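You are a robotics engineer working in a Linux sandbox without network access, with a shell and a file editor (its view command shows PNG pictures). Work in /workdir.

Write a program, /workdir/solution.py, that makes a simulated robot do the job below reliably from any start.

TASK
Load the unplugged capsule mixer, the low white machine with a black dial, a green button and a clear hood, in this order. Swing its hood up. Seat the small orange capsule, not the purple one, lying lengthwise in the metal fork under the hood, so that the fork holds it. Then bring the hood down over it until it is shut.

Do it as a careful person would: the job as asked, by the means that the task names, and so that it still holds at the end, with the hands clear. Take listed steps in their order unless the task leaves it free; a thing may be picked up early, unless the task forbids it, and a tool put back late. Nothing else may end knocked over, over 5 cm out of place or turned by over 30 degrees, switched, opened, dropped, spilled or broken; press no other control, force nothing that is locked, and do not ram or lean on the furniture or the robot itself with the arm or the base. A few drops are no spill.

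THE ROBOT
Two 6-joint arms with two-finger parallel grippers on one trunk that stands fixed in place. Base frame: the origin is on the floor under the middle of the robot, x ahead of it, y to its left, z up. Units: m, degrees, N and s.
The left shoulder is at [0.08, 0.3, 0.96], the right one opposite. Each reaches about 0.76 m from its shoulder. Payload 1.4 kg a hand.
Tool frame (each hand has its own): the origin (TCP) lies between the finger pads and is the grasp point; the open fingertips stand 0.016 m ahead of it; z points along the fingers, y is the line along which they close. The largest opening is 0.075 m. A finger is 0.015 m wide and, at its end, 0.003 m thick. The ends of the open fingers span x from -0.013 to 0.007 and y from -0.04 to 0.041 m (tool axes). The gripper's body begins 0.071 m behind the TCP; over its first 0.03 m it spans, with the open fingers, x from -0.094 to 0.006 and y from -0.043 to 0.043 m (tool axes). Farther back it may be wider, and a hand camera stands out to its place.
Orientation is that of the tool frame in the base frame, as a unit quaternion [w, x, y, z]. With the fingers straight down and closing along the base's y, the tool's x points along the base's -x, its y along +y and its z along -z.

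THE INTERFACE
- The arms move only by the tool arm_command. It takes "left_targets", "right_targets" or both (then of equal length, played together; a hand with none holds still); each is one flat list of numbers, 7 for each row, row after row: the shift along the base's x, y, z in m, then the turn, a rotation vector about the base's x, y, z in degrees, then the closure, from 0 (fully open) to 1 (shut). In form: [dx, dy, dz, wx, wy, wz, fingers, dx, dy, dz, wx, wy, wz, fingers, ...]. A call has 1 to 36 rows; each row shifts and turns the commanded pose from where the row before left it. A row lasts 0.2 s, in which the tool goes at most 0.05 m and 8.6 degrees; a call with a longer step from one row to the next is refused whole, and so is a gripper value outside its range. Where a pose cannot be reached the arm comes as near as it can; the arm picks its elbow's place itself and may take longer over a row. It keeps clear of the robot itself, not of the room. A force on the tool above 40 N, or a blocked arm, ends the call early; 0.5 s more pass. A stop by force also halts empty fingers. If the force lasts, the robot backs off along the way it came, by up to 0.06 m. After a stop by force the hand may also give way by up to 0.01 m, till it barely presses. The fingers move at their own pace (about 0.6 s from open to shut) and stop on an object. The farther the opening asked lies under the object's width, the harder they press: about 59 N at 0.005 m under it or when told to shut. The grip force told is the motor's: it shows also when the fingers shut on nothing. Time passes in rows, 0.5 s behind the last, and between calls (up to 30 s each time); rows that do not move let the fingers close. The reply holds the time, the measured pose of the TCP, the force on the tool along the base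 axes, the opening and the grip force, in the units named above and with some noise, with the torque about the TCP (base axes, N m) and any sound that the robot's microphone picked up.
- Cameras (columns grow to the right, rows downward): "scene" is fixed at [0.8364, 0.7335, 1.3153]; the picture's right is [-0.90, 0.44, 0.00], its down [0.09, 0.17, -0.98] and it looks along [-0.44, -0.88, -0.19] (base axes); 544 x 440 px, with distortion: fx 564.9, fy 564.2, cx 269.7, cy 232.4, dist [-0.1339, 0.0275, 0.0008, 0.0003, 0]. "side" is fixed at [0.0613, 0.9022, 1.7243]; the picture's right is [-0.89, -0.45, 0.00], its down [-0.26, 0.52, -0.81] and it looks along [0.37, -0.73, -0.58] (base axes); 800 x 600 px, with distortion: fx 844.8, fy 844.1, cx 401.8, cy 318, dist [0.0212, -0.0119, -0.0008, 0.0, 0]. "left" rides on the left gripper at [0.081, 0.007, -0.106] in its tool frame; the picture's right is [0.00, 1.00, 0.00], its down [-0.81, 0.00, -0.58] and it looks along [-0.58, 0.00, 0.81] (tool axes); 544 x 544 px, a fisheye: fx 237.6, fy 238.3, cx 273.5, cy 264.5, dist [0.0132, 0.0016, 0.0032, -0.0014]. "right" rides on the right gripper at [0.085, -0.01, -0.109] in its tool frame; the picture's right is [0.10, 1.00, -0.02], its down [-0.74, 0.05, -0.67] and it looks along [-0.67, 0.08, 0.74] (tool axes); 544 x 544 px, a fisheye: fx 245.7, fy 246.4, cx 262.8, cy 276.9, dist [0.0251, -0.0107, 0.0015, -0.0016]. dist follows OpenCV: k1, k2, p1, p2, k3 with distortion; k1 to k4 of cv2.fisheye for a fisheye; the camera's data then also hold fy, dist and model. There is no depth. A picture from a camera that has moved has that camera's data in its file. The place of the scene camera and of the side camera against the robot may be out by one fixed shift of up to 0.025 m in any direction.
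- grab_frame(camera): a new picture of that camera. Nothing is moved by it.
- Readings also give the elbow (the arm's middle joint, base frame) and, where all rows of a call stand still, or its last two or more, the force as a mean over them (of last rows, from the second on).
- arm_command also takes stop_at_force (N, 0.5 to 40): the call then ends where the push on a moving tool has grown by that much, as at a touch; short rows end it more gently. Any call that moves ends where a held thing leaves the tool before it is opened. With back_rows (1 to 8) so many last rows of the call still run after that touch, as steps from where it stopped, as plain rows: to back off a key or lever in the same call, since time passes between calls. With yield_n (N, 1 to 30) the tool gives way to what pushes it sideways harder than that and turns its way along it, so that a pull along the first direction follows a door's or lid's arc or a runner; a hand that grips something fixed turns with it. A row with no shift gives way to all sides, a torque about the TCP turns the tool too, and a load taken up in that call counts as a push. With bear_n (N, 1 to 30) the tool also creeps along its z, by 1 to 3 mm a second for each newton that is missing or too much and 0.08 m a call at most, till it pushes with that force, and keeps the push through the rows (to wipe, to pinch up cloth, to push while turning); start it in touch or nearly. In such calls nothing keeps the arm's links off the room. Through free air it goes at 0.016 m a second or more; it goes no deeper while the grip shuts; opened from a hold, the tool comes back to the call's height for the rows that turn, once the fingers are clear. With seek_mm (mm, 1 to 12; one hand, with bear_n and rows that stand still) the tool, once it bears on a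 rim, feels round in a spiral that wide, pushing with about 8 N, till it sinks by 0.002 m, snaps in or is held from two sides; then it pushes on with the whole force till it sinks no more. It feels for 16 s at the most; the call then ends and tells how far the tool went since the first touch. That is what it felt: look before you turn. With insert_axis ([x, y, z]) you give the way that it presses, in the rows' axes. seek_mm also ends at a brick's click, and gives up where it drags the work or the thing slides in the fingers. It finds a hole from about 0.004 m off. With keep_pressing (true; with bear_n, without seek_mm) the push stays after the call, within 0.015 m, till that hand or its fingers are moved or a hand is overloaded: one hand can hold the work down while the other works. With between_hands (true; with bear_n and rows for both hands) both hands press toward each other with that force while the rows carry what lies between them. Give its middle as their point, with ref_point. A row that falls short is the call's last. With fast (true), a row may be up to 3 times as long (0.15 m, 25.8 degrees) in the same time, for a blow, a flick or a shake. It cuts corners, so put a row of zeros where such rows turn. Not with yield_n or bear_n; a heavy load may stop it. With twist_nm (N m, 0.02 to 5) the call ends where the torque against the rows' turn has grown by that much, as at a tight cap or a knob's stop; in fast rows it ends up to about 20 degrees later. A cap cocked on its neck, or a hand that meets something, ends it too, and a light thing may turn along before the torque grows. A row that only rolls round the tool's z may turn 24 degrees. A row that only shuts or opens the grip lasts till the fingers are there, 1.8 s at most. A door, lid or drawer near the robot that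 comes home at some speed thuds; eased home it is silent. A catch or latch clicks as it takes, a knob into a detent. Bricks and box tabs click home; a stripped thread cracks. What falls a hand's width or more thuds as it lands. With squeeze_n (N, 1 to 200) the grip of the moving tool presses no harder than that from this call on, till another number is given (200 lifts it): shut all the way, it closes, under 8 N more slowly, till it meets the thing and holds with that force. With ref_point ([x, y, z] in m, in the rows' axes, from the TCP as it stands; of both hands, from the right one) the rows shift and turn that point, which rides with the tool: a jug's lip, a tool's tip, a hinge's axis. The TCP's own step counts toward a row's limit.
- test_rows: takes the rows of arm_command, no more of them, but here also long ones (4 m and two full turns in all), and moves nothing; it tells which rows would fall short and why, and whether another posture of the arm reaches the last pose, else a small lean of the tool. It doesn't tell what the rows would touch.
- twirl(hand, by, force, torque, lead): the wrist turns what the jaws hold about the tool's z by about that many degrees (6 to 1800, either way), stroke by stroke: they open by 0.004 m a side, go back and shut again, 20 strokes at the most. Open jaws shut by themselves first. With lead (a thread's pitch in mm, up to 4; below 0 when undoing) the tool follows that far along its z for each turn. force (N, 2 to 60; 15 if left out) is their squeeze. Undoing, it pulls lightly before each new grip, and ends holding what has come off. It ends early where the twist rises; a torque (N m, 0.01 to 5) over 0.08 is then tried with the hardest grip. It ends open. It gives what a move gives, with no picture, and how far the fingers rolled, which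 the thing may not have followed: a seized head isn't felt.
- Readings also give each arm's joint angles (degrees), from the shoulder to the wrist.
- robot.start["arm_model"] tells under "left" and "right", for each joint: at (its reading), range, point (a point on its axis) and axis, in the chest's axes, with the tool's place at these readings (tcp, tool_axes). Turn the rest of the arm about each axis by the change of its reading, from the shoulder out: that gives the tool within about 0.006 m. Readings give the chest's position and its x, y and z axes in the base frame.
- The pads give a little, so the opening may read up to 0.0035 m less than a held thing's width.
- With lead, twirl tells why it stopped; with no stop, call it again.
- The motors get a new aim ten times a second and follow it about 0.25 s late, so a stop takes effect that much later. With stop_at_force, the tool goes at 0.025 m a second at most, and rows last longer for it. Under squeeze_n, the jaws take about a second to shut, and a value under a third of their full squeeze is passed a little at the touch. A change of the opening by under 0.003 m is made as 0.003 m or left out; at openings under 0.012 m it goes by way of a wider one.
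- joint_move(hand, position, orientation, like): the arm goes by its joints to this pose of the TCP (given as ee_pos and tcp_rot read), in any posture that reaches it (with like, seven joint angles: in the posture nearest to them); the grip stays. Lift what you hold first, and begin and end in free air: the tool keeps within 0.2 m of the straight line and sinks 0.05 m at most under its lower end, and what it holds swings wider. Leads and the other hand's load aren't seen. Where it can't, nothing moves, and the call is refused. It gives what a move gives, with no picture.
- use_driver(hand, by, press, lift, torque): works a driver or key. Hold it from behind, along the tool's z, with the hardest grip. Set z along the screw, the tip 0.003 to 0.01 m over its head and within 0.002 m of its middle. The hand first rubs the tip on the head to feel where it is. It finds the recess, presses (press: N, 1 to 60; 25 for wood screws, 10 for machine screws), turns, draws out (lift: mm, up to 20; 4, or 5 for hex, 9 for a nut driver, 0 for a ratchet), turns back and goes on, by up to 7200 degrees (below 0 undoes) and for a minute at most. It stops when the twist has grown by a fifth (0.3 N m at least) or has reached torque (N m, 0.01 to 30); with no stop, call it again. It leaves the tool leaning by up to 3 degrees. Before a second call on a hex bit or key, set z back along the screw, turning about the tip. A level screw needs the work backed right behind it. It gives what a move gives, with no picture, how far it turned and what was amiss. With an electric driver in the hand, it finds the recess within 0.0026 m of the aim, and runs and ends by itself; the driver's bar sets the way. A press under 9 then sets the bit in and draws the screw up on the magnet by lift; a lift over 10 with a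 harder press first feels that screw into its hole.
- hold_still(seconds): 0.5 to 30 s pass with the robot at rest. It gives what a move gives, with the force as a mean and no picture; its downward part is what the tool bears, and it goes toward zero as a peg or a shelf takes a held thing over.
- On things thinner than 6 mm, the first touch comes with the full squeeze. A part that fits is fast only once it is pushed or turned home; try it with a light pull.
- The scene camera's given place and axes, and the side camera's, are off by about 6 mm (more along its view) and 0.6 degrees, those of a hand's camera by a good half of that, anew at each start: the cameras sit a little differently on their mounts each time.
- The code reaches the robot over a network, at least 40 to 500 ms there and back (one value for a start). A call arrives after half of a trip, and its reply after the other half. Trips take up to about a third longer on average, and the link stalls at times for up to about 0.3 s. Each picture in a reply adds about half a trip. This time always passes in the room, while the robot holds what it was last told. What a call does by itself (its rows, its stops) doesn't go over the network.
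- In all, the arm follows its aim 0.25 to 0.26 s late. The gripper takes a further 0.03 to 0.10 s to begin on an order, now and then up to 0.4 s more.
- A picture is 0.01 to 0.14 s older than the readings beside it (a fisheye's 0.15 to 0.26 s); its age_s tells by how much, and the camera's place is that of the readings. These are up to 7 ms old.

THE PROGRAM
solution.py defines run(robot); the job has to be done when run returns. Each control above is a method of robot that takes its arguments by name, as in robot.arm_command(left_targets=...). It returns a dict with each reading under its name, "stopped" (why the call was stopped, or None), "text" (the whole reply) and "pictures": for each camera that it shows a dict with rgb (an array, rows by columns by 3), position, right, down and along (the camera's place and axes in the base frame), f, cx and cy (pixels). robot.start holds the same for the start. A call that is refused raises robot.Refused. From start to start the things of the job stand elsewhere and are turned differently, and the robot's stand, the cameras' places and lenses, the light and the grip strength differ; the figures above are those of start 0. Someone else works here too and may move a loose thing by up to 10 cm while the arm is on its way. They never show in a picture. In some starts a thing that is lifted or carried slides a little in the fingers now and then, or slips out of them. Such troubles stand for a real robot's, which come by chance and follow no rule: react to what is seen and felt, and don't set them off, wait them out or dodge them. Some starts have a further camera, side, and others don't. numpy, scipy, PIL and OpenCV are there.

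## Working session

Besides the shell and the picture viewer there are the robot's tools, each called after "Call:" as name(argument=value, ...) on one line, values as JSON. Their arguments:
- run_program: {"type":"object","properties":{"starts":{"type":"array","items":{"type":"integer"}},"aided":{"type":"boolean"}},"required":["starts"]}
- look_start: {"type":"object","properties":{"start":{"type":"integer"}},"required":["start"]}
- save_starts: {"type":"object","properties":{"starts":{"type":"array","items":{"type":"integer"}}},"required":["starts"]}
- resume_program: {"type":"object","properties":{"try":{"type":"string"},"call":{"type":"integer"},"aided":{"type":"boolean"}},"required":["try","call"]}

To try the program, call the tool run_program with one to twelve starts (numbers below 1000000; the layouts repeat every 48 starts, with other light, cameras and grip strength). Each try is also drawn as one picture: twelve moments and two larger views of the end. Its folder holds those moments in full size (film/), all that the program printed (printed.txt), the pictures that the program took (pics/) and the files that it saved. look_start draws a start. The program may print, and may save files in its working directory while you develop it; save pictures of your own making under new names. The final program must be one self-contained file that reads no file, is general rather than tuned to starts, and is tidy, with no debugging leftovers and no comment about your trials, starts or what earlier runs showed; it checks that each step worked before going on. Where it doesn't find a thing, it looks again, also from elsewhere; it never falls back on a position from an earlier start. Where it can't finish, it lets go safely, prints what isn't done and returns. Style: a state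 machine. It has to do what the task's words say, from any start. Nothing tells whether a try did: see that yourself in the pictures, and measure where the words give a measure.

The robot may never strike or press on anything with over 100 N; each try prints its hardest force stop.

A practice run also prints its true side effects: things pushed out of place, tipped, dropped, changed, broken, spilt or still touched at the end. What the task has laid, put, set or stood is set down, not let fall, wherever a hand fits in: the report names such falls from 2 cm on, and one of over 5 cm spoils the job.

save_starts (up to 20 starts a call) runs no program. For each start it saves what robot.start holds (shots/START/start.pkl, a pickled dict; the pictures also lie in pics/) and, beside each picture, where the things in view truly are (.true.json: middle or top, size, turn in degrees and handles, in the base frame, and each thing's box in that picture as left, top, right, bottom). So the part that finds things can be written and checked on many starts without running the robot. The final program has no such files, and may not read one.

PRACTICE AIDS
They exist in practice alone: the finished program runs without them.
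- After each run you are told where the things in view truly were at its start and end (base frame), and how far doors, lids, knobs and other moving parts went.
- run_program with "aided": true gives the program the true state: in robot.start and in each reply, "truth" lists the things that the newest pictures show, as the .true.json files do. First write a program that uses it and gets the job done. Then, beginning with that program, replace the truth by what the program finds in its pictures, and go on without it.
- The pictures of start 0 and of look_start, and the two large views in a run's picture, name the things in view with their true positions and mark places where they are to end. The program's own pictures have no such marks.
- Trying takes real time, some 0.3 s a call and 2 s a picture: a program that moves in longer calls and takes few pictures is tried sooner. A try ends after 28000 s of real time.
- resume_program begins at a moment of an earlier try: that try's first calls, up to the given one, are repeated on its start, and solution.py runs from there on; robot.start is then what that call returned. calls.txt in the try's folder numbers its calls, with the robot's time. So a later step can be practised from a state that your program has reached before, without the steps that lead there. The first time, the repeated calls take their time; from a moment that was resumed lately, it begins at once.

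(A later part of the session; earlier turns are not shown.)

```bash
cd /workdir && cat src/60_sight.py src/70_hand.py
```

```text
# ---------------------------------------------------------------- finding things

class Sight:
    """Finds the mixer and the capsule in pictures and keeps the belief up to date."""

    def __init__(self, belief):
        self.belief = belief
        self.knows_mixer = False
        self.knows_capsule = False

    def mixer_parts(self, picture, state):
        """The mixer's parts that face this camera."""
        eye = self.belief.in_view(picture, state)["mixer"].inverse().p
        names = HOOD
        if unit(PARTS["panel"].points.mean(0) - eye)[0] > 0.2:
            names += FRONT
        if state[4] > np.radians(45) and eye[2] > FORK_FLOOR:
            names += ("fork",)
        return names

    @staticmethod
    def convincing(fit, least):
        """Whether a fit explains the mixer's bold parts, so many of them at least."""
        bold = [n for n in ("tab", "button", "dial", "fork") if fit.sought.get(n, 0) >= 10]
        return sum(share(fit, [n]) > 0.55 for n in bold) >= max(least, len(bold) - 1)

    def track_mixer(self, picture, reaches=(6, 4, 2.5, 2.5)):
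        """Refines the belief by a mixer that is about where it is expected."""
        fit = self.belief.fit(picture, self.mixer_parts(picture, self.belief.state), reaches)
        good = self.convincing(fit, 1) and share(fit, fit.sought) > 0.45 and sum(fit.matched.values()) > 40
        if good:
            self.belief.accept(fit)
        return good

    def mixer_guesses(self, picture):
        """Mixer poses (camera frame) that put a tab and a dial beside a green patch, best first."""
        to_camera = self.belief.camera(picture).R.T
        teal, black = (cv2.GaussianBlur(np.float32(mask), (0, 0), 1.5) for mask in
                       (picture.colour("teal"), picture.colour("black") * (1 - picture.hidden)))
        button, dial = PARTS["button"].points.mean(0), PARTS["dial"].points.mean(0)
        tab = hood_pose(self.belief.state[4])(PARTS["tab"].points.mean(0))
        probes = np.r_[tab + np.outer([-22, 0, 22, -42, 42], [0, MM, 0]),
                       dial + np.outer([0, -24, 24], [0, 0, MM])] - button
        guesses = []
        for blob in blobs(picture.colour("green"), 12)[:8]:
            ray = picture.ray(blob.middle)
            facing_range = picture.focal[0] * 10.8 * MM * np.sqrt(np.pi / blob.area)
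            places = facing_range * np.geomspace(0.45, 1.3, 40)[:, None] * ray
            turns = np.array([turn(ray * roll) @ to_camera @ turn([0, 0, yaw])
                              for yaw in np.radians(heading(ray @ to_camera) + np.arange(-78, 79, 3))
                              for roll in np.radians([-6, -3, 0, 3, 6])])
            pixels = picture.project((probes @ turns.transpose(0, 2, 1))[:, None] + places[:, None])
            pixels = pixels.reshape(-1, len(probes), 2)
            score = (np.maximum(sample(teal, pixels[:, :5]) @ [1, 1, 1, -1, -1], 0) / 3
                     * np.maximum(sample(black, pixels[:, 5:]) @ [1, -0.5, -0.5], 0))
            which, where = divmod(score.argmax(), len(places))
            if score.max() > 0.15:
                guesses.append((score.max(), Pose(places[where] - turns[which] @ button, turns[which])))
        return [pose for _, pose in sorted(guesses, key=lambda guess: -guess[0])]

    def find_mixer(self, picture):
        """Searches the whole picture for the mixer."""
        belief = self.belief
        tab = hood_pose(belief.state[4])(PARTS["tab"].points.mean(0) + np.outer([-22, 22], [0, MM, 0]))
        keys = np.r_[tab, [PARTS["button"].points.mean(0), PARTS["dial"].points.mean(0)]]
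        for guess in self.mixer_guesses(picture):
            before = Fit(belief.state.copy(), belief.covariance.copy(), {}, {})
            placed = belief.camera(picture) @ guess
            if not self.knows_mixer:
                belief.forget(belief.MIXER, [0.1, 0.1, 0.1, 0.5], [*placed.p, np.radians(heading(placed.R[:, 0]))])
            marks, state = [point_marks("mixer", keys, picture.project(guess(keys)))] * 4, belief.state
            for noise in (20, 4):
                state = belief.adjust(picture, marks, state, noise)[0]
            state = belief.fit(picture, ("tab", "button", "dial"), (7, 4), state).state
            fit = belief.fit(picture, self.mixer_parts(picture, state), (6, 4, 2.5, 2.5), state)
            if self.convincing(fit, 3):
                belief.accept(fit)
                self.knows_mixer = True
                return True
            belief.accept(before)
        return False

    def capsule_spots(self, picture):
        """Orange patches that have the capsule's size if they lie on the counter."""
        camera, spots = self.belief.camera(picture), []
        for blob in blobs(picture.colour("orange"), 15)[:8]:
            ray = camera.R @ picture.ray(blob.middle)
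            distance = (self.belief.capsule.p[2] - camera.p[2]) / min(ray[2], -1e-3)
            size = np.sqrt(blob.area) * distance / picture.focal[0]
            if distance < 0.7 and 10 * MM < size < 26 * MM:
                spots.append(camera.p + distance * ray)
        return spots

    def track_capsule(self, picture):
        """Refines the belief by a capsule that still lies where it was."""
        fit = self.belief.fit(picture, CAPSULE, (7, 4, 2.5, 2.5))
        shift, angle = self.belief.capsule.gap(self.belief.body("capsule", fit.state))
        good = share(fit, CAPSULE) > 0.7 and sum(fit.matched.values()) > 15 and shift < 10 * MM and angle < 20
        if good:
            self.belief.accept(fit)
        return good

    def find_capsule(self, picture):
        """Searches the whole picture for the capsule lying on the counter."""
        belief, fits = self.belief, []
        before = Fit(belief.state.copy(), belief.covariance.copy(), {}, {})
        to_camera = belief.camera(picture).inverse()
        for spot in self.capsule_spots(picture):
            poses = [Pose(spot, turn([0, 0, yaw])) for yaw in np.radians(np.arange(0, 360, 10))]
            poses = [pose @ Pose([3 * MM, 0, 0]) for pose in poses]
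            scores = np.array([capsule_overlap(picture, to_camera @ pose) for pose in poses])
            peaks = np.flatnonzero((scores >= np.roll(scores, 1)) & (scores > np.roll(scores, -1)) & (scores > 0.5))
            for k in sorted(peaks, key=lambda k: -scores[k])[:4]:
                belief.forget(belief.CAPSULE, [0.05, 0.05, 0.5], [*poses[k].p[:2], np.radians(10 * k)])
                fit = belief.fit(picture, CAPSULE, (3, 2.5, 2.5))
                fits.append((capsule_overlap(picture, belief.in_view(picture, fit.state)["capsule"]), fit))
        overlap, fit = max(fits, key=lambda pair: pair[0], default=(0, None))
        good = overlap > 0.72 and share(fit, CAPSULE) > 0.7
        belief.accept(fit if good else before)
        self.knows_capsule |= good
        return good


def capsule_overlap(picture, pose):
    """How well (0 to 1) a capsule at this pose in the camera's frame covers the orange around it."""
    outlines = [picture.outline(PARTS[name].points, pose, 1)[1] for name in CAPSULE]
    low = np.floor(np.vstack(outlines).min(0)) - 6
    width, height = np.minimum(np.ceil(np.vstack(outlines).max(0)) + 7 - low, 200).astype(int)
    drawn = np.zeros((4 * height, 4 * width), np.float32)
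    for outline in outlines:
        cv2.fillPoly(drawn, [np.int32(np.round((outline - low) * 4 + 1.5))], 1)
    drawn = cv2.GaussianBlur(cv2.resize(drawn, (width, height), interpolation=cv2.INTER_AREA), (0, 0), 0.9)
    grid = low + np.dstack(np.meshgrid(np.arange(width), np.arange(height)))
    orange = sample(picture.rgb, grid) @ np.float32(ORANGE)
    orange -= np.median(np.r_[orange[0], orange[-1], orange[:, 0], orange[:, -1]]) + 0.03
    orange = np.clip(orange / max(0.75 * np.percentile(orange, 95), 0.1), 0, 1)
    visible = sample(picture.hidden, grid, 1) < 0.1
    return np.minimum(drawn, orange)[visible].sum() / (np.maximum(drawn, orange)[visible].sum() + 1)


# ---------------------------------------------------------------- moving among the things

def gripper_points(opening, camera):
    """Points on the fingers, the gripper's body, the wrist and the camera (tool frame)."""
    half = opening / 2 / MM
    sections = [((-4, 4), 3, 18), ((-8, 5), 5, 9), ((-13, 7), 8, 0), ((-22, 7), 13, -15),
                ((-38, -15, 7), 18, -30), ((-60, -25, 7), 23, -45), ((-94, -44, 7), 26, -60)]
    points = [box(xs, (-half - thick, -half, half, half + thick), (z,)) for xs, thick, z in sections]
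    points.append(box((-94, -44, 6), (-43, 0, 43), (-71, -100)))
    points.append(box((-80, -44, -10), (-33, 33), (-140, -180, -220)))
    points.append(camera + box((-6, 16), (-12, 12), (-18, 6)))
    return np.vstack(points)


def box_distance(points, shape, radius=0.0):
    """Signed distances of points from the rounded bounding box of a shape."""
    over = np.maximum(shape.min(0) + radius - points, points - shape.max(0) + radius)
    return np.linalg.norm(np.maximum(over, 0), axis=1) + np.minimum(over.max(1), 0) - radius


class Hand:
    """Moves a tool to true poses, as far as the belief knows them."""
    HOUSING = box((-103, 100), (-105, 105), (-30, 100))

    def __init__(self, arm, belief):
        self.arm, self.belief, self.name = arm, belief, arm.hand

    @property
    def pose(self):
        return self.belief.tool(self.name)

    def bearing(self, place):
        return heading(place - self.arm.base)

    def distance(self, place):
        return np.linalg.norm((place - self.arm.base)[:2])

    def reaches(self, *poses):
        return all(self.belief.joints_for(self.name, pose) is not None for pose in poses)

    def perch(self, azimuth, tilt=40.0):
        """A drawn-in pose well above the work, facing this azimuth."""
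        return Pose(self.arm.base + turn(UP * np.radians(azimuth)) @ [0.32, 0, 0.19], tool_axes(azimuth, tilt))

    def mixer_clearance(self, pose, opening=None):
        points = gripper_points(self.arm.opening if opening is None else opening, self.arm.mount.p)
        points = self.belief.mixer.inverse()(pose(points))
        on_hood = hood_pose(self.belief.state[4]).inverse()(points)
        return min(box_distance(points, self.HOUSING, 20 * MM).min(),
                   *(box_distance(points, PARTS[name].points).min() for name in ("dial", "button", "fork")),
                   *(box_distance(on_hood, PARTS[name].points).min() for name in HOOD))

    def clearance(self, pose):
        """Distance from the mixer and the counter."""
        height = pose(gripper_points(self.arm.opening, self.arm.mount.p))[:, 2].min() - self.belief.mixer.p[2]
        return min(height, self.mixer_clearance(pose))

    def path_through(self, poses, pace):
        """Joint angles row by row along straight lines through the poses, pace m a row."""
        path, joints = [], self.arm.joints
        for start, end in zip([self.pose] + poses, poses):
            distance, angle = start.gap(end)
            count = int(max(distance / pace, angle / 6)) + 1
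            for k in range(count):
                joints = self.belief.joints_for(self.name, start.toward(end, (k + 1) / count), joints)
                if joints is None:
                    raise Trouble(f"the {self.name} arm does not reach")
                path.append(joints)
        return path

    def glide(self, *poses, pace=20 * MM, **options):
        return self.arm.follow(self.path_through(list(poses), pace), **options)

    def settle(self, pose, pace=10 * MM, within=0.8 * MM):
        """Goes straight to a pose and works off what is missing."""
        for _ in range(4):
            if not self.glide(pose, pace=pace):
                raise Trouble(f"the {self.name} hand was stopped")
            if np.linalg.norm(self.pose(FINGERTIP) - pose(FINGERTIP)) < within:
                return

    def travel(self, pose):
        """Goes to a pose by the joints, on the first route that keeps clear of the things."""
        def retreats(end):
            raised = [end.shifted(UP * lift - end.R[:, 2] * back) for lift, back in ((0.05, 0), (0, 0.06), (0.1, 0.04))]
            perch = self.perch(self.bearing(end.p))
            ways = [[]] + [[p] for p in raised] + [[p, perch] for p in raised]
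            ways = [[self.belief.joints_for(self.name, p) for p in way] for way in ways]
            return [way for way in ways if all(joints is not None for joints in way)]

        goal = self.belief.joints_for(self.name, pose)
        if goal is None:
            raise Trouble(f"the {self.name} arm does not reach")
        needed = min(20 * MM, self.clearance(self.pose) - 2 * MM, self.clearance(pose) - 2 * MM)
        routes = [out + back[::-1] + [goal] for out in retreats(self.pose) for back in retreats(pose)]
        for route in sorted(routes, key=len):
            path = self.arm.joint_path(route)
            if all(self.clearance(self.belief.tool(self.name, joints)) > needed for joints in path):
                if not self.arm.follow(path):
                    raise Trouble(f"the {self.name} hand was stopped")
                return
        raise Trouble(f"the {self.name} hand has no clear way")
```

```bash
cd /workdir && cat dev/e3.py dev/wrap.py dev/off.py tools/mk.sh tools/mr.py; ls runs/006_start5 runs/006_start5/pics; cat runs/006_start5/out.txt | head -100
```

```text
def run(robot):
    arms={h:Arm(robot,h) for h in HANDS}; B=Belief(arms); S=Sight(B); H={h:Hand(arms[h],B) for h in HANDS}; B.forget(B.HOOD_ANGLE,.002)
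    def look(h,cap=False):
        p=h.arm.picture(); B.arrive(p); S.knows_mixer and S.track_mixer(p) or S.find_mixer(p)
        if cap: S.knows_capsule and S.track_capsule(p) or S.find_capsule(p)
    L,R=H['left'],H['right']
    for h,az in((L,-15),(R,20)):
        h.glide(h.pose.shifted([-.02,0,.08])); h.travel(h.perch(az)); p=h.arm.picture(); B.arrive(p); S.find_mixer(p)
    S.find_capsule(p)
    L.arm.grip(0.02)
    def at(x,y,z,tilt,ang=0): return B.mixer@putting(FINGERTIP,hood_pose(np.radians(ang))(np.array([x,y,z])*MM),tool_axes(0,tilt))
    L.travel(at(-150,0,180,60)); look(L)
    L.travel(at(-110,0,122,70)); look(L)
    for d in((0,0,3),(0,0,-3),(0,2,0),(0,0,0),(3,0,0),(0,-1,1)): L.glide(at(-110+d[0],d[1],122+d[2],70))
    L.settle(at(-68,0,122,70)); look(L); robot.grab_frame(camera='side')
    for a0,a1 in((0,30),(30,60),(60,80)):
        L.glide(*[at(-66,0,128,70+a/5,a) for a in range(a0,a1+1,5)],pace=.01,free=False); robot.grab_frame(camera='side')
        B.forget(B.HOOD_ANGLE,.1,np.radians(a1)); look(L)
        L.glide(at(-68,0,128,70+a1/5,a1-6),pace=.01,free=False); L.arm.grip(.02)
    L.glide(L.pose.shifted([-.08,0,0]),pace=.01); L.arm.grip(.033); B.loosen(B.HOOD_ANGLE,.1); look(L)
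    L.glide(at(-110,0,220,60)); look(L)
    L.glide(at(-40,0,170,50)); look(L)
    L.settle(at(-10,0,145,50)); look(L)
    L.settle(at(0,0,125,50)); look(L); robot.grab_frame(camera='side')
    R.travel(B.mixer@putting(FINGERTIP,np.array([-90,-130,210])*MM,tool_axes(50,50))); look(R)

# ======== development wrapper
import pickle, traceback
np.set_printoptions(precision=4,suppress=True,linewidth=200)
LOG=[]; OUT=[]
def say(*a): OUT.append(' '.join(map(str,a)))
def tget(T,name): return [t for t in (T or []) if t['name']==name]
def mm(v): return (np.array(v)*1000).round(1)
class Rec:
    def __init__(s,r): s.r=r; s.start=r.start; s.Refused=r.Refused; LOG.append(['start',r.start]); s.truth=r.start.get('truth'); s.B=None; s.t=0
    def arm_command(s,**k):
        r=s.r.arm_command(**k); LOG.append(['go',r,k]); s.truth=r.get('truth'); s.t=r['t']
        x=[l for l in r['text'].split('\n') if not l.startswith(('left_','right_','t:','chest')) and 'joints allow' not in l]
        if x: say('   !!',x)
        return r
    def grab_frame(s,camera):
        s.snap(); r=s.r.grab_frame(camera=camera); LOG.append(['pic '+camera,r]); s.truth=r.get('truth'); return r
    def snap(s):
        e=[e for e in LOG if e[0].startswith(('pic left','pic right'))]
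        if e and len(e[-1])==2 and s.B is not None: e[-1].append((s.B.state.copy(),s.B.covariance.copy()))
    def __getattr__(s,n): return getattr(s.r,n)
    def tr(s):
        return ' '.join([f"hood {t['now']}" for t in tget(s.truth,'mixer hood')]+[f"cap {t['centre']} {t['yaw']} {t['tilt']}" for t in tget(s.truth,'cement capsule') if t['centre'] not in s.purple])
_binit=Belief.__init__
def _bi(s,arms): _binit(s,arms); arms['left'].robot.B=s
Belief.__init__=_bi
_follow=Arm.follow
def _fo(s,path,free=True,**k):
    r=_follow(s,path,free,**k); B=s.robot.B; t=B.tool(s.hand); e=t(FINGERTIP)-B.tool(s.hand,path[-1])(FINGERTIP)
    say(' ',len(LOG)-1,'%.0fs'%s.robot.t,s.hand[0],len(path),'tip',mm(B.mixer.inverse()(t(FINGERTIP))),'err',mm(e),'F',s.force,s.robot.tr()); return r
Arm.follow=_fo
_grip=Arm.grip
def _gr(s,o,**k):
    r=_grip(s,o,**k); say(' ',len(LOG)-1,s.hand[0],'grip',mm(o),'->',mm(r),LOG[-1][1][s.hand+'_gripper_force'],s.robot.tr()); return r
Arm.grip=_gr
def _logged(cls,name):
    f=getattr(cls,name)
    def g(s,*a,**k):
        r=f(s,*a,**k); B=s.belief
        say('   ',len(LOG)-1,name,bool(r),*((mm(B.capsule.p),'%.0f'%np.degrees(B.state[7])) if 'caps' in name else (mm(B.mixer.p),'%.1f hood %.1f'%(np.degrees(B.state[3]),B.hood_angle)))); return r
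    setattr(cls,name,g)
for _n in('track_mixer','find_mixer','track_capsule','find_capsule'): _logged(Sight,_n)
_main=run
def run(robot):
    r=Rec(robot); m=tget(r.truth,'capsule mixer'); r.purple=[t['centre'] for t in tget(r.truth,'cement capsule') if m and t['yaw']==m[0]['yaw']]
    try: _main(r)
    except Exception: say(traceback.format_exc()); print('EXCEPTION',traceback.format_exc()[-300:])
    finally:
        r.snap(); open('out.txt','w').write('\n'.join(OUT)+'\n'); pickle.dump(LOG,open('log.pkl','wb'))
# offline helpers on top of the real sources
import glob,pickle,sys,time
for _f in sorted(glob.glob('/workdir/src/*.py')): exec(compile(open(_f).read(),_f,'exec'))
np.set_printoptions(precision=4,suppress=True,linewidth=200)
class Fake:
    def __init__(s,st): s.start=st
def loadrun(run):
    L=pickle.load(open(f'/workdir/runs/{run}/log.pkl','rb')); st=L[0][1]
    arms={h:Arm(Fake(st),h) for h in HANDS}; P=[]
    for i,e in enumerate(L):
        tag,r=e[:2]
        if 'left_ee_pos' in r:
            for a in arms.values(): a.read(r)
        if tag.startswith(('pic left','pic right')):
            a=arms[tag.split()[1]]; a.robot.grab_frame=lambda camera: r; p=a.picture(); p.raw=r['pictures'][a.hand]['rgb']; p.truth=r.get('truth'); p.tag=tag; p.i=i; p.extra=e[2] if len(e)>2 else None; P.append(p)
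    return st,arms,P
def draw(p,poses,names,size=(480,360),z=4,pad=15,lines=True):
    A=np.vstack([p.outline(PARTS[n].points,poses[PARTS[n].body],2.5)[1] for n in names])
    lo=np.clip(A.min(0)-pad,0,520); hi=np.clip(A.max(0)+pad,20,543); s=min(np.array(size)/(hi-lo)); c=(lo+hi)/2
    M=np.array([[-s,0,size[0]/2+s*c[0]],[0,-s,size[1]/2+s*c[1]]]); im=cv2.warpAffine(p.raw,M,size,flags=cv2.INTER_CUBIC)
    if lines:
        for u in A@M[:,:2].T+M[:,2]: cv2.circle(im,tuple(np.clip(u*16,-1e5,1e5).astype(int)),12,(0,255,255) if names[0] in CAPSULE else (255,0,0),-1,cv2.LINE_AA,4)
    cv2.putText(im,str(p.i),(3,14),0,.5,(255,255,0)); return im
def sheet(ims,n,f='/workdir/pics/m.png'):
    ims=list(ims)+[0*ims[0]]*(-len(ims)%n); cv2.imwrite(f,np.vstack([np.hstack(ims[i:i+n]) for i in range(0,len(ims),n)])[...,::-1])
def tget(T,name): return [t for t in T if t['name']==name]
#!/bin/bash
cd /workdir; cat src/*.py $1 dev/wrap.py > solution.py; python3 -c "import solution"
import sys,glob
from PIL import Image,ImageDraw
# usage: mr.py dir ncols size idx...   (idx into the sorted non-start pictures)
d=sys.argv[1]; n=int(sys.argv[2]); w=int(sys.argv[3]); fs=[f for f in sorted(glob.glob(d+'/pics/*.png')) if '/000_' not in f]
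I=[int(a) for a in sys.argv[4:]] or range(len(fs))
M=Image.new('RGB',(n*w,w*((len(I)+n-1)//n)))
for k,i in enumerate(I):
    im=Image.open(fs[i]).convert('RGB')
    if im.width==im.height: im=im.rotate(180)
    im=im.resize((w,w*im.height//im.width),Image.LANCZOS); ImageDraw.Draw(im).text((2,2),f'{i} '+fs[i].split('/')[-1],fill='yellow'); M.paste(im,(k%n*w,k//n*w))
M.save('/workdir/pics/m.png'); print(len(fs))
runs/006_start5:
calls.txt
film
film.png
log.pkl
out.txt
pics
printed.txt
solution.py

runs/006_start5/pics:
000_left.json
000_left.png
000_right.json
000_right.png
000_scene.json
000_scene.png
000_side.json
000_side.png
003_left.json
003_left.png
007_right.json
007_right.png
011_left.json
011_left.png
013_left.json
013_left.png
026_left.json
026_left.png
027_side.json
027_side.png
030_side.json
030_side.png
031_left.json
031_left.png
  1 2s l 5 tip [373.7 300.3 946.4] err [-1.7  0.8 -1.1] F [-1.  -0.3 -3. ] hood -0.0 cap [0.576, -0.108, 0.857] 145.0 0
  2 4s l 8 tip [ 379.2  212.5 1094.3] err [ 1.  -2.3  0.9] F [ 0.9  1.2 -0.7] hood -0.0 cap [0.576, -0.108, 0.857] 145.0 0
    3 find_mixer True [646.9 138.2 849.2] 4.7 hood -0.0
  4 7s r 5 tip [-312.4 -414.9   96.6] err [-1.4 -0.  -0.6] F [ 0.8  0.1 -2.6] hood -0.0 cap [0.576, -0.108, 0.857] 145.0 0
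  5 10s r 9 tip [-303.4 -302.   244.3] err [-0.5  0.   0.1] F [ 0.9 -1.  -0.1] hood -0.0 cap [0.576, -0.108, 0.857] 145.0 0
    6 find_mixer True [645.8 144.2 850.4] 5.2 hood -0.0
    6 find_capsule True [ 591.6 -111.8  857.1] 145
  7 l grip 20.0 -> 19.8 0.0 hood -0.0 cap [0.576, -0.108, 0.857] 145.0 0
  8 14s l 8 tip [-150.3    0.7  182. ] err [-0.4  0.7  2. ] F [0.2 0.6 2.5] hood -0.0 cap [0.576, -0.108, 0.857] 145.0 0
    9 track_mixer True [643.8 144.3 851. ] 5.0 hood -0.1
  10 17s l 5 tip [-110.8    1.3  123.3] err [-0.9  1.2  1.3] F [-0.3 -0.5  1.5] hood -0.0 cap [0.576, -0.108, 0.857] 145.0 0
    11 track_mixer True [643.3 146.2 850.2] 5.3 hood -0.1
  12 18s l 1 tip [-110.4    1.   123.4] err [-0.5  0.9 -1.6] F [-2.  -0.6  1.6] hood -0.0 cap [0.576, -0.108, 0.857] 145.0 0
  13 19s l 1 tip [-108.9   -1.4  119.9] err [ 1.3 -1.3  0.9] F [ 0.6 -0.1  1.9] hood -0.0 cap [0.576, -0.108, 0.857] 145.0 0
  14 20s l 1 tip [-112.1    3.4  114.3] err [-2.2  1.2 -7.7] F [ 3.9 -2.1 -1.2] hood -0.0 cap [0.576, -0.108, 0.857] 145.0 0
  15 22s l 1 tip [-108.8   -1.1  123.5] err [ 1.3 -1.   1.5] F [ 0.4  0.  -3.9] hood -0.0 cap [0.576, -0.108, 0.857] 145.0 0
  16 23s l 1 tip [-105.4   -1.9  126.8] err [ 1.7 -1.7  4.8] F [-3.4  0.5 -0.3] hood -0.0 cap [0.576, -0.108, 0.857] 145.0 0
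  17 24s l 1 tip [-111.4    0.9  120.8] err [-1.5  1.7 -2.2] F [ 3.6 -2.2  0. ] hood -0.0 cap [0.576, -0.108, 0.857] 145.0 0
  18 26s l 5 tip [-86.7  -2.  119.5] err [-18.5  -3.7  -2.5] F [-18.6   1.5   3.3] hood -0.0 cap [0.576, -0.108, 0.857] 145.0 0
  19 27s l 2 tip [-70.   -1.5 117.7] err [-1.8 -1.7 -4.3] F [-14.5   2.8   1.7] hood -0.0 cap [0.576, -0.108, 0.857] 145.0 0
  20 28s l 1 tip [-70.1  -1.6 118.2] err [-2.  -1.8 -3.8] F [-3.3 -2.5  3.8] hood -0.0 cap [0.576, -0.108, 0.857] 145.0 0
  21 29s l 1 tip [-70.   -1.1 118.9] err [-1.9 -1.3 -3.1] F [-8.8  0.4 -0.3] hood 0.0 cap [0.576, -0.108, 0.857] 145.0 0
    22 track_mixer False [643.3 146.2 850.2] 5.3 hood -0.1
    22 find_mixer False [643.3 146.2 850.2] 5.3 hood -0.1
  24 34s l 13 tip [-56.1   7.6 123. ] err [-23.8   5.4 -70.7] F [-12.5   0.   -5.8] hood 0.1 cap [0.576, -0.108, 0.857] 145.0 0
    26 track_mixer False [643.3 146.2 850.2] 5.3 hood 30.0
    26 find_mixer False [643.3 146.2 850.2] 5.3 hood 30.0
Traceback (most recent call last):
  File "solution.py", line 878, in run
    try: _main(r)
         ~~~~~^^^
  File "solution.py", line 826, in run
    L.glide(at(-68,0,128,70+a1/5,a1-6),pace=.01,free=False); L.arm.grip(.02)
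    ~~~~~~~^^^^^^^^^^^^^^^^^^^^^^^^^^^^^^^^^^^^^^^^^^^^^^^^
  File "solution.py", line 775, in glide
    return self.arm.follow(self.path_through(list(poses), pace), **options)
           ~~~~~~~~~~~~~~~^^^^^^^^^^^^^^^^^^^^^^^^^^^^^^^^^^^^^^^^^^^^^^^^^
  File "solution.py", line 861, in _fo
    r=_follow(s,path,free,**k); B=s.robot.B; t=B.tool(s.hand); e=t(FINGERTIP)-B.tool(s.hand,path[-1])(FINGERTIP)
  File "solution.py", line 392, in follow
    played = self.send(poses + poses[-1:], **options)
  File "solution.py", line 368, in send
    reply = self.robot.arm_command(**{self.hand + "_targets": rows}, **options)
  File "solution.py", line 844, in arm_command
    r=s.r.arm_command(**k); LOG.append(['go',r,k]); s.truth=r.get('truth'); s.t=r['t']
Refused: row 1 steps farther than a row can; nothing moved
```

```bash
cd /workdir && python3 tools/mr.py runs/006_start5 3 620 2 3 4 5 6 7
```

```text
8
```

View /workdir/pics/m.png

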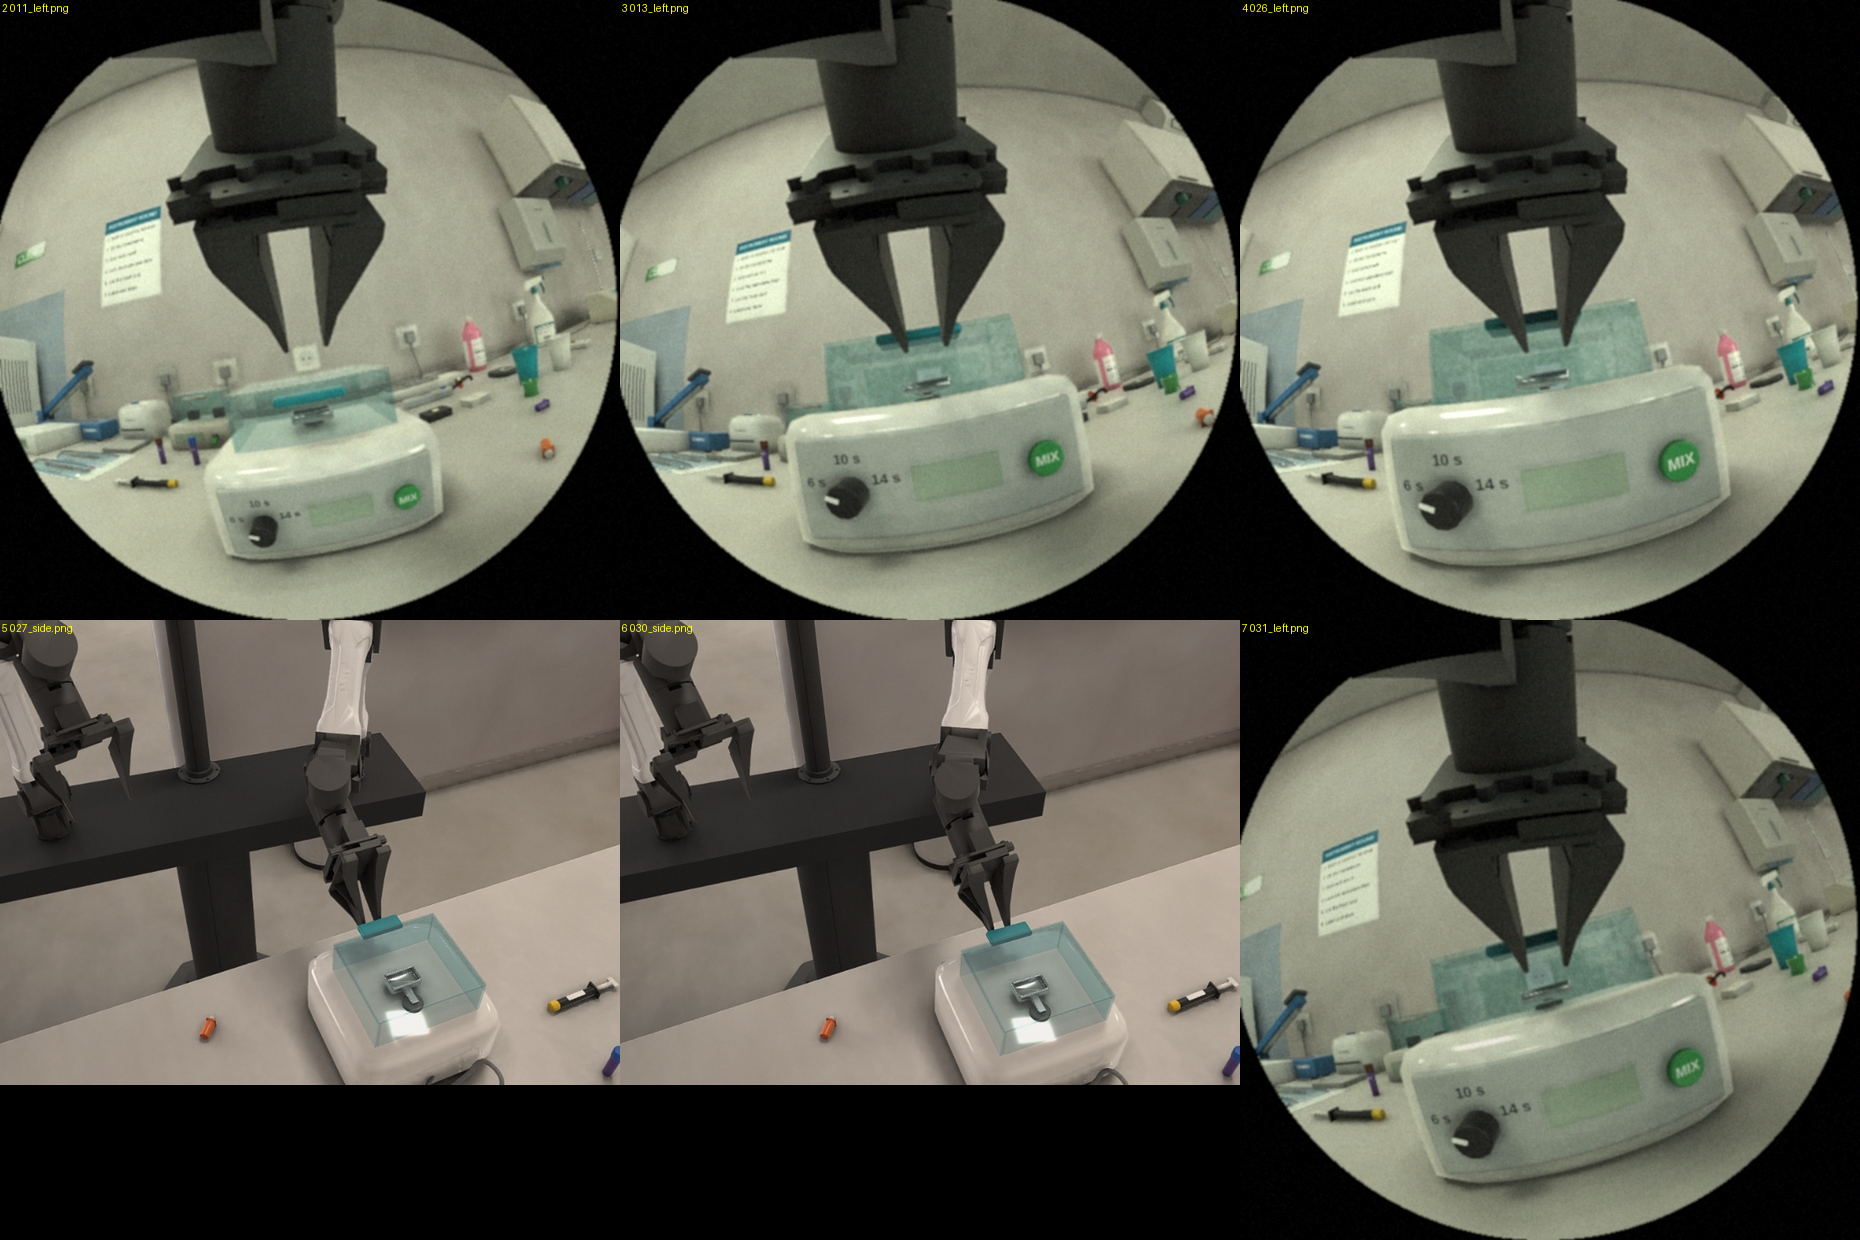

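```bash
cd /workdir && python3 -c "
from PIL import Image
a=Image.open('runs/006_start5/pics/027_side.png').crop((390,260,650,540)).resize((910,980),Image.LANCZOS)
b=Image.open('runs/006_start5/pics/027_side.png').crop((20,80,200,274)).resize((910,980),Image.LANCZOS)
M=Image.new('RGB',(1820,980)); M.paste(a,(0,0)); M.paste(b,(910,0)); M.save('pics/m.png')"; cat runs/006_start5/printed.txt | head -30
```

```text
EXCEPTION ['go',r,k]); s.truth=r.get('truth'); s.t=r['t']
           ~~~~~~~~~~~~^^
Refused: row 1 steps farther than a row can; nothing moved
```

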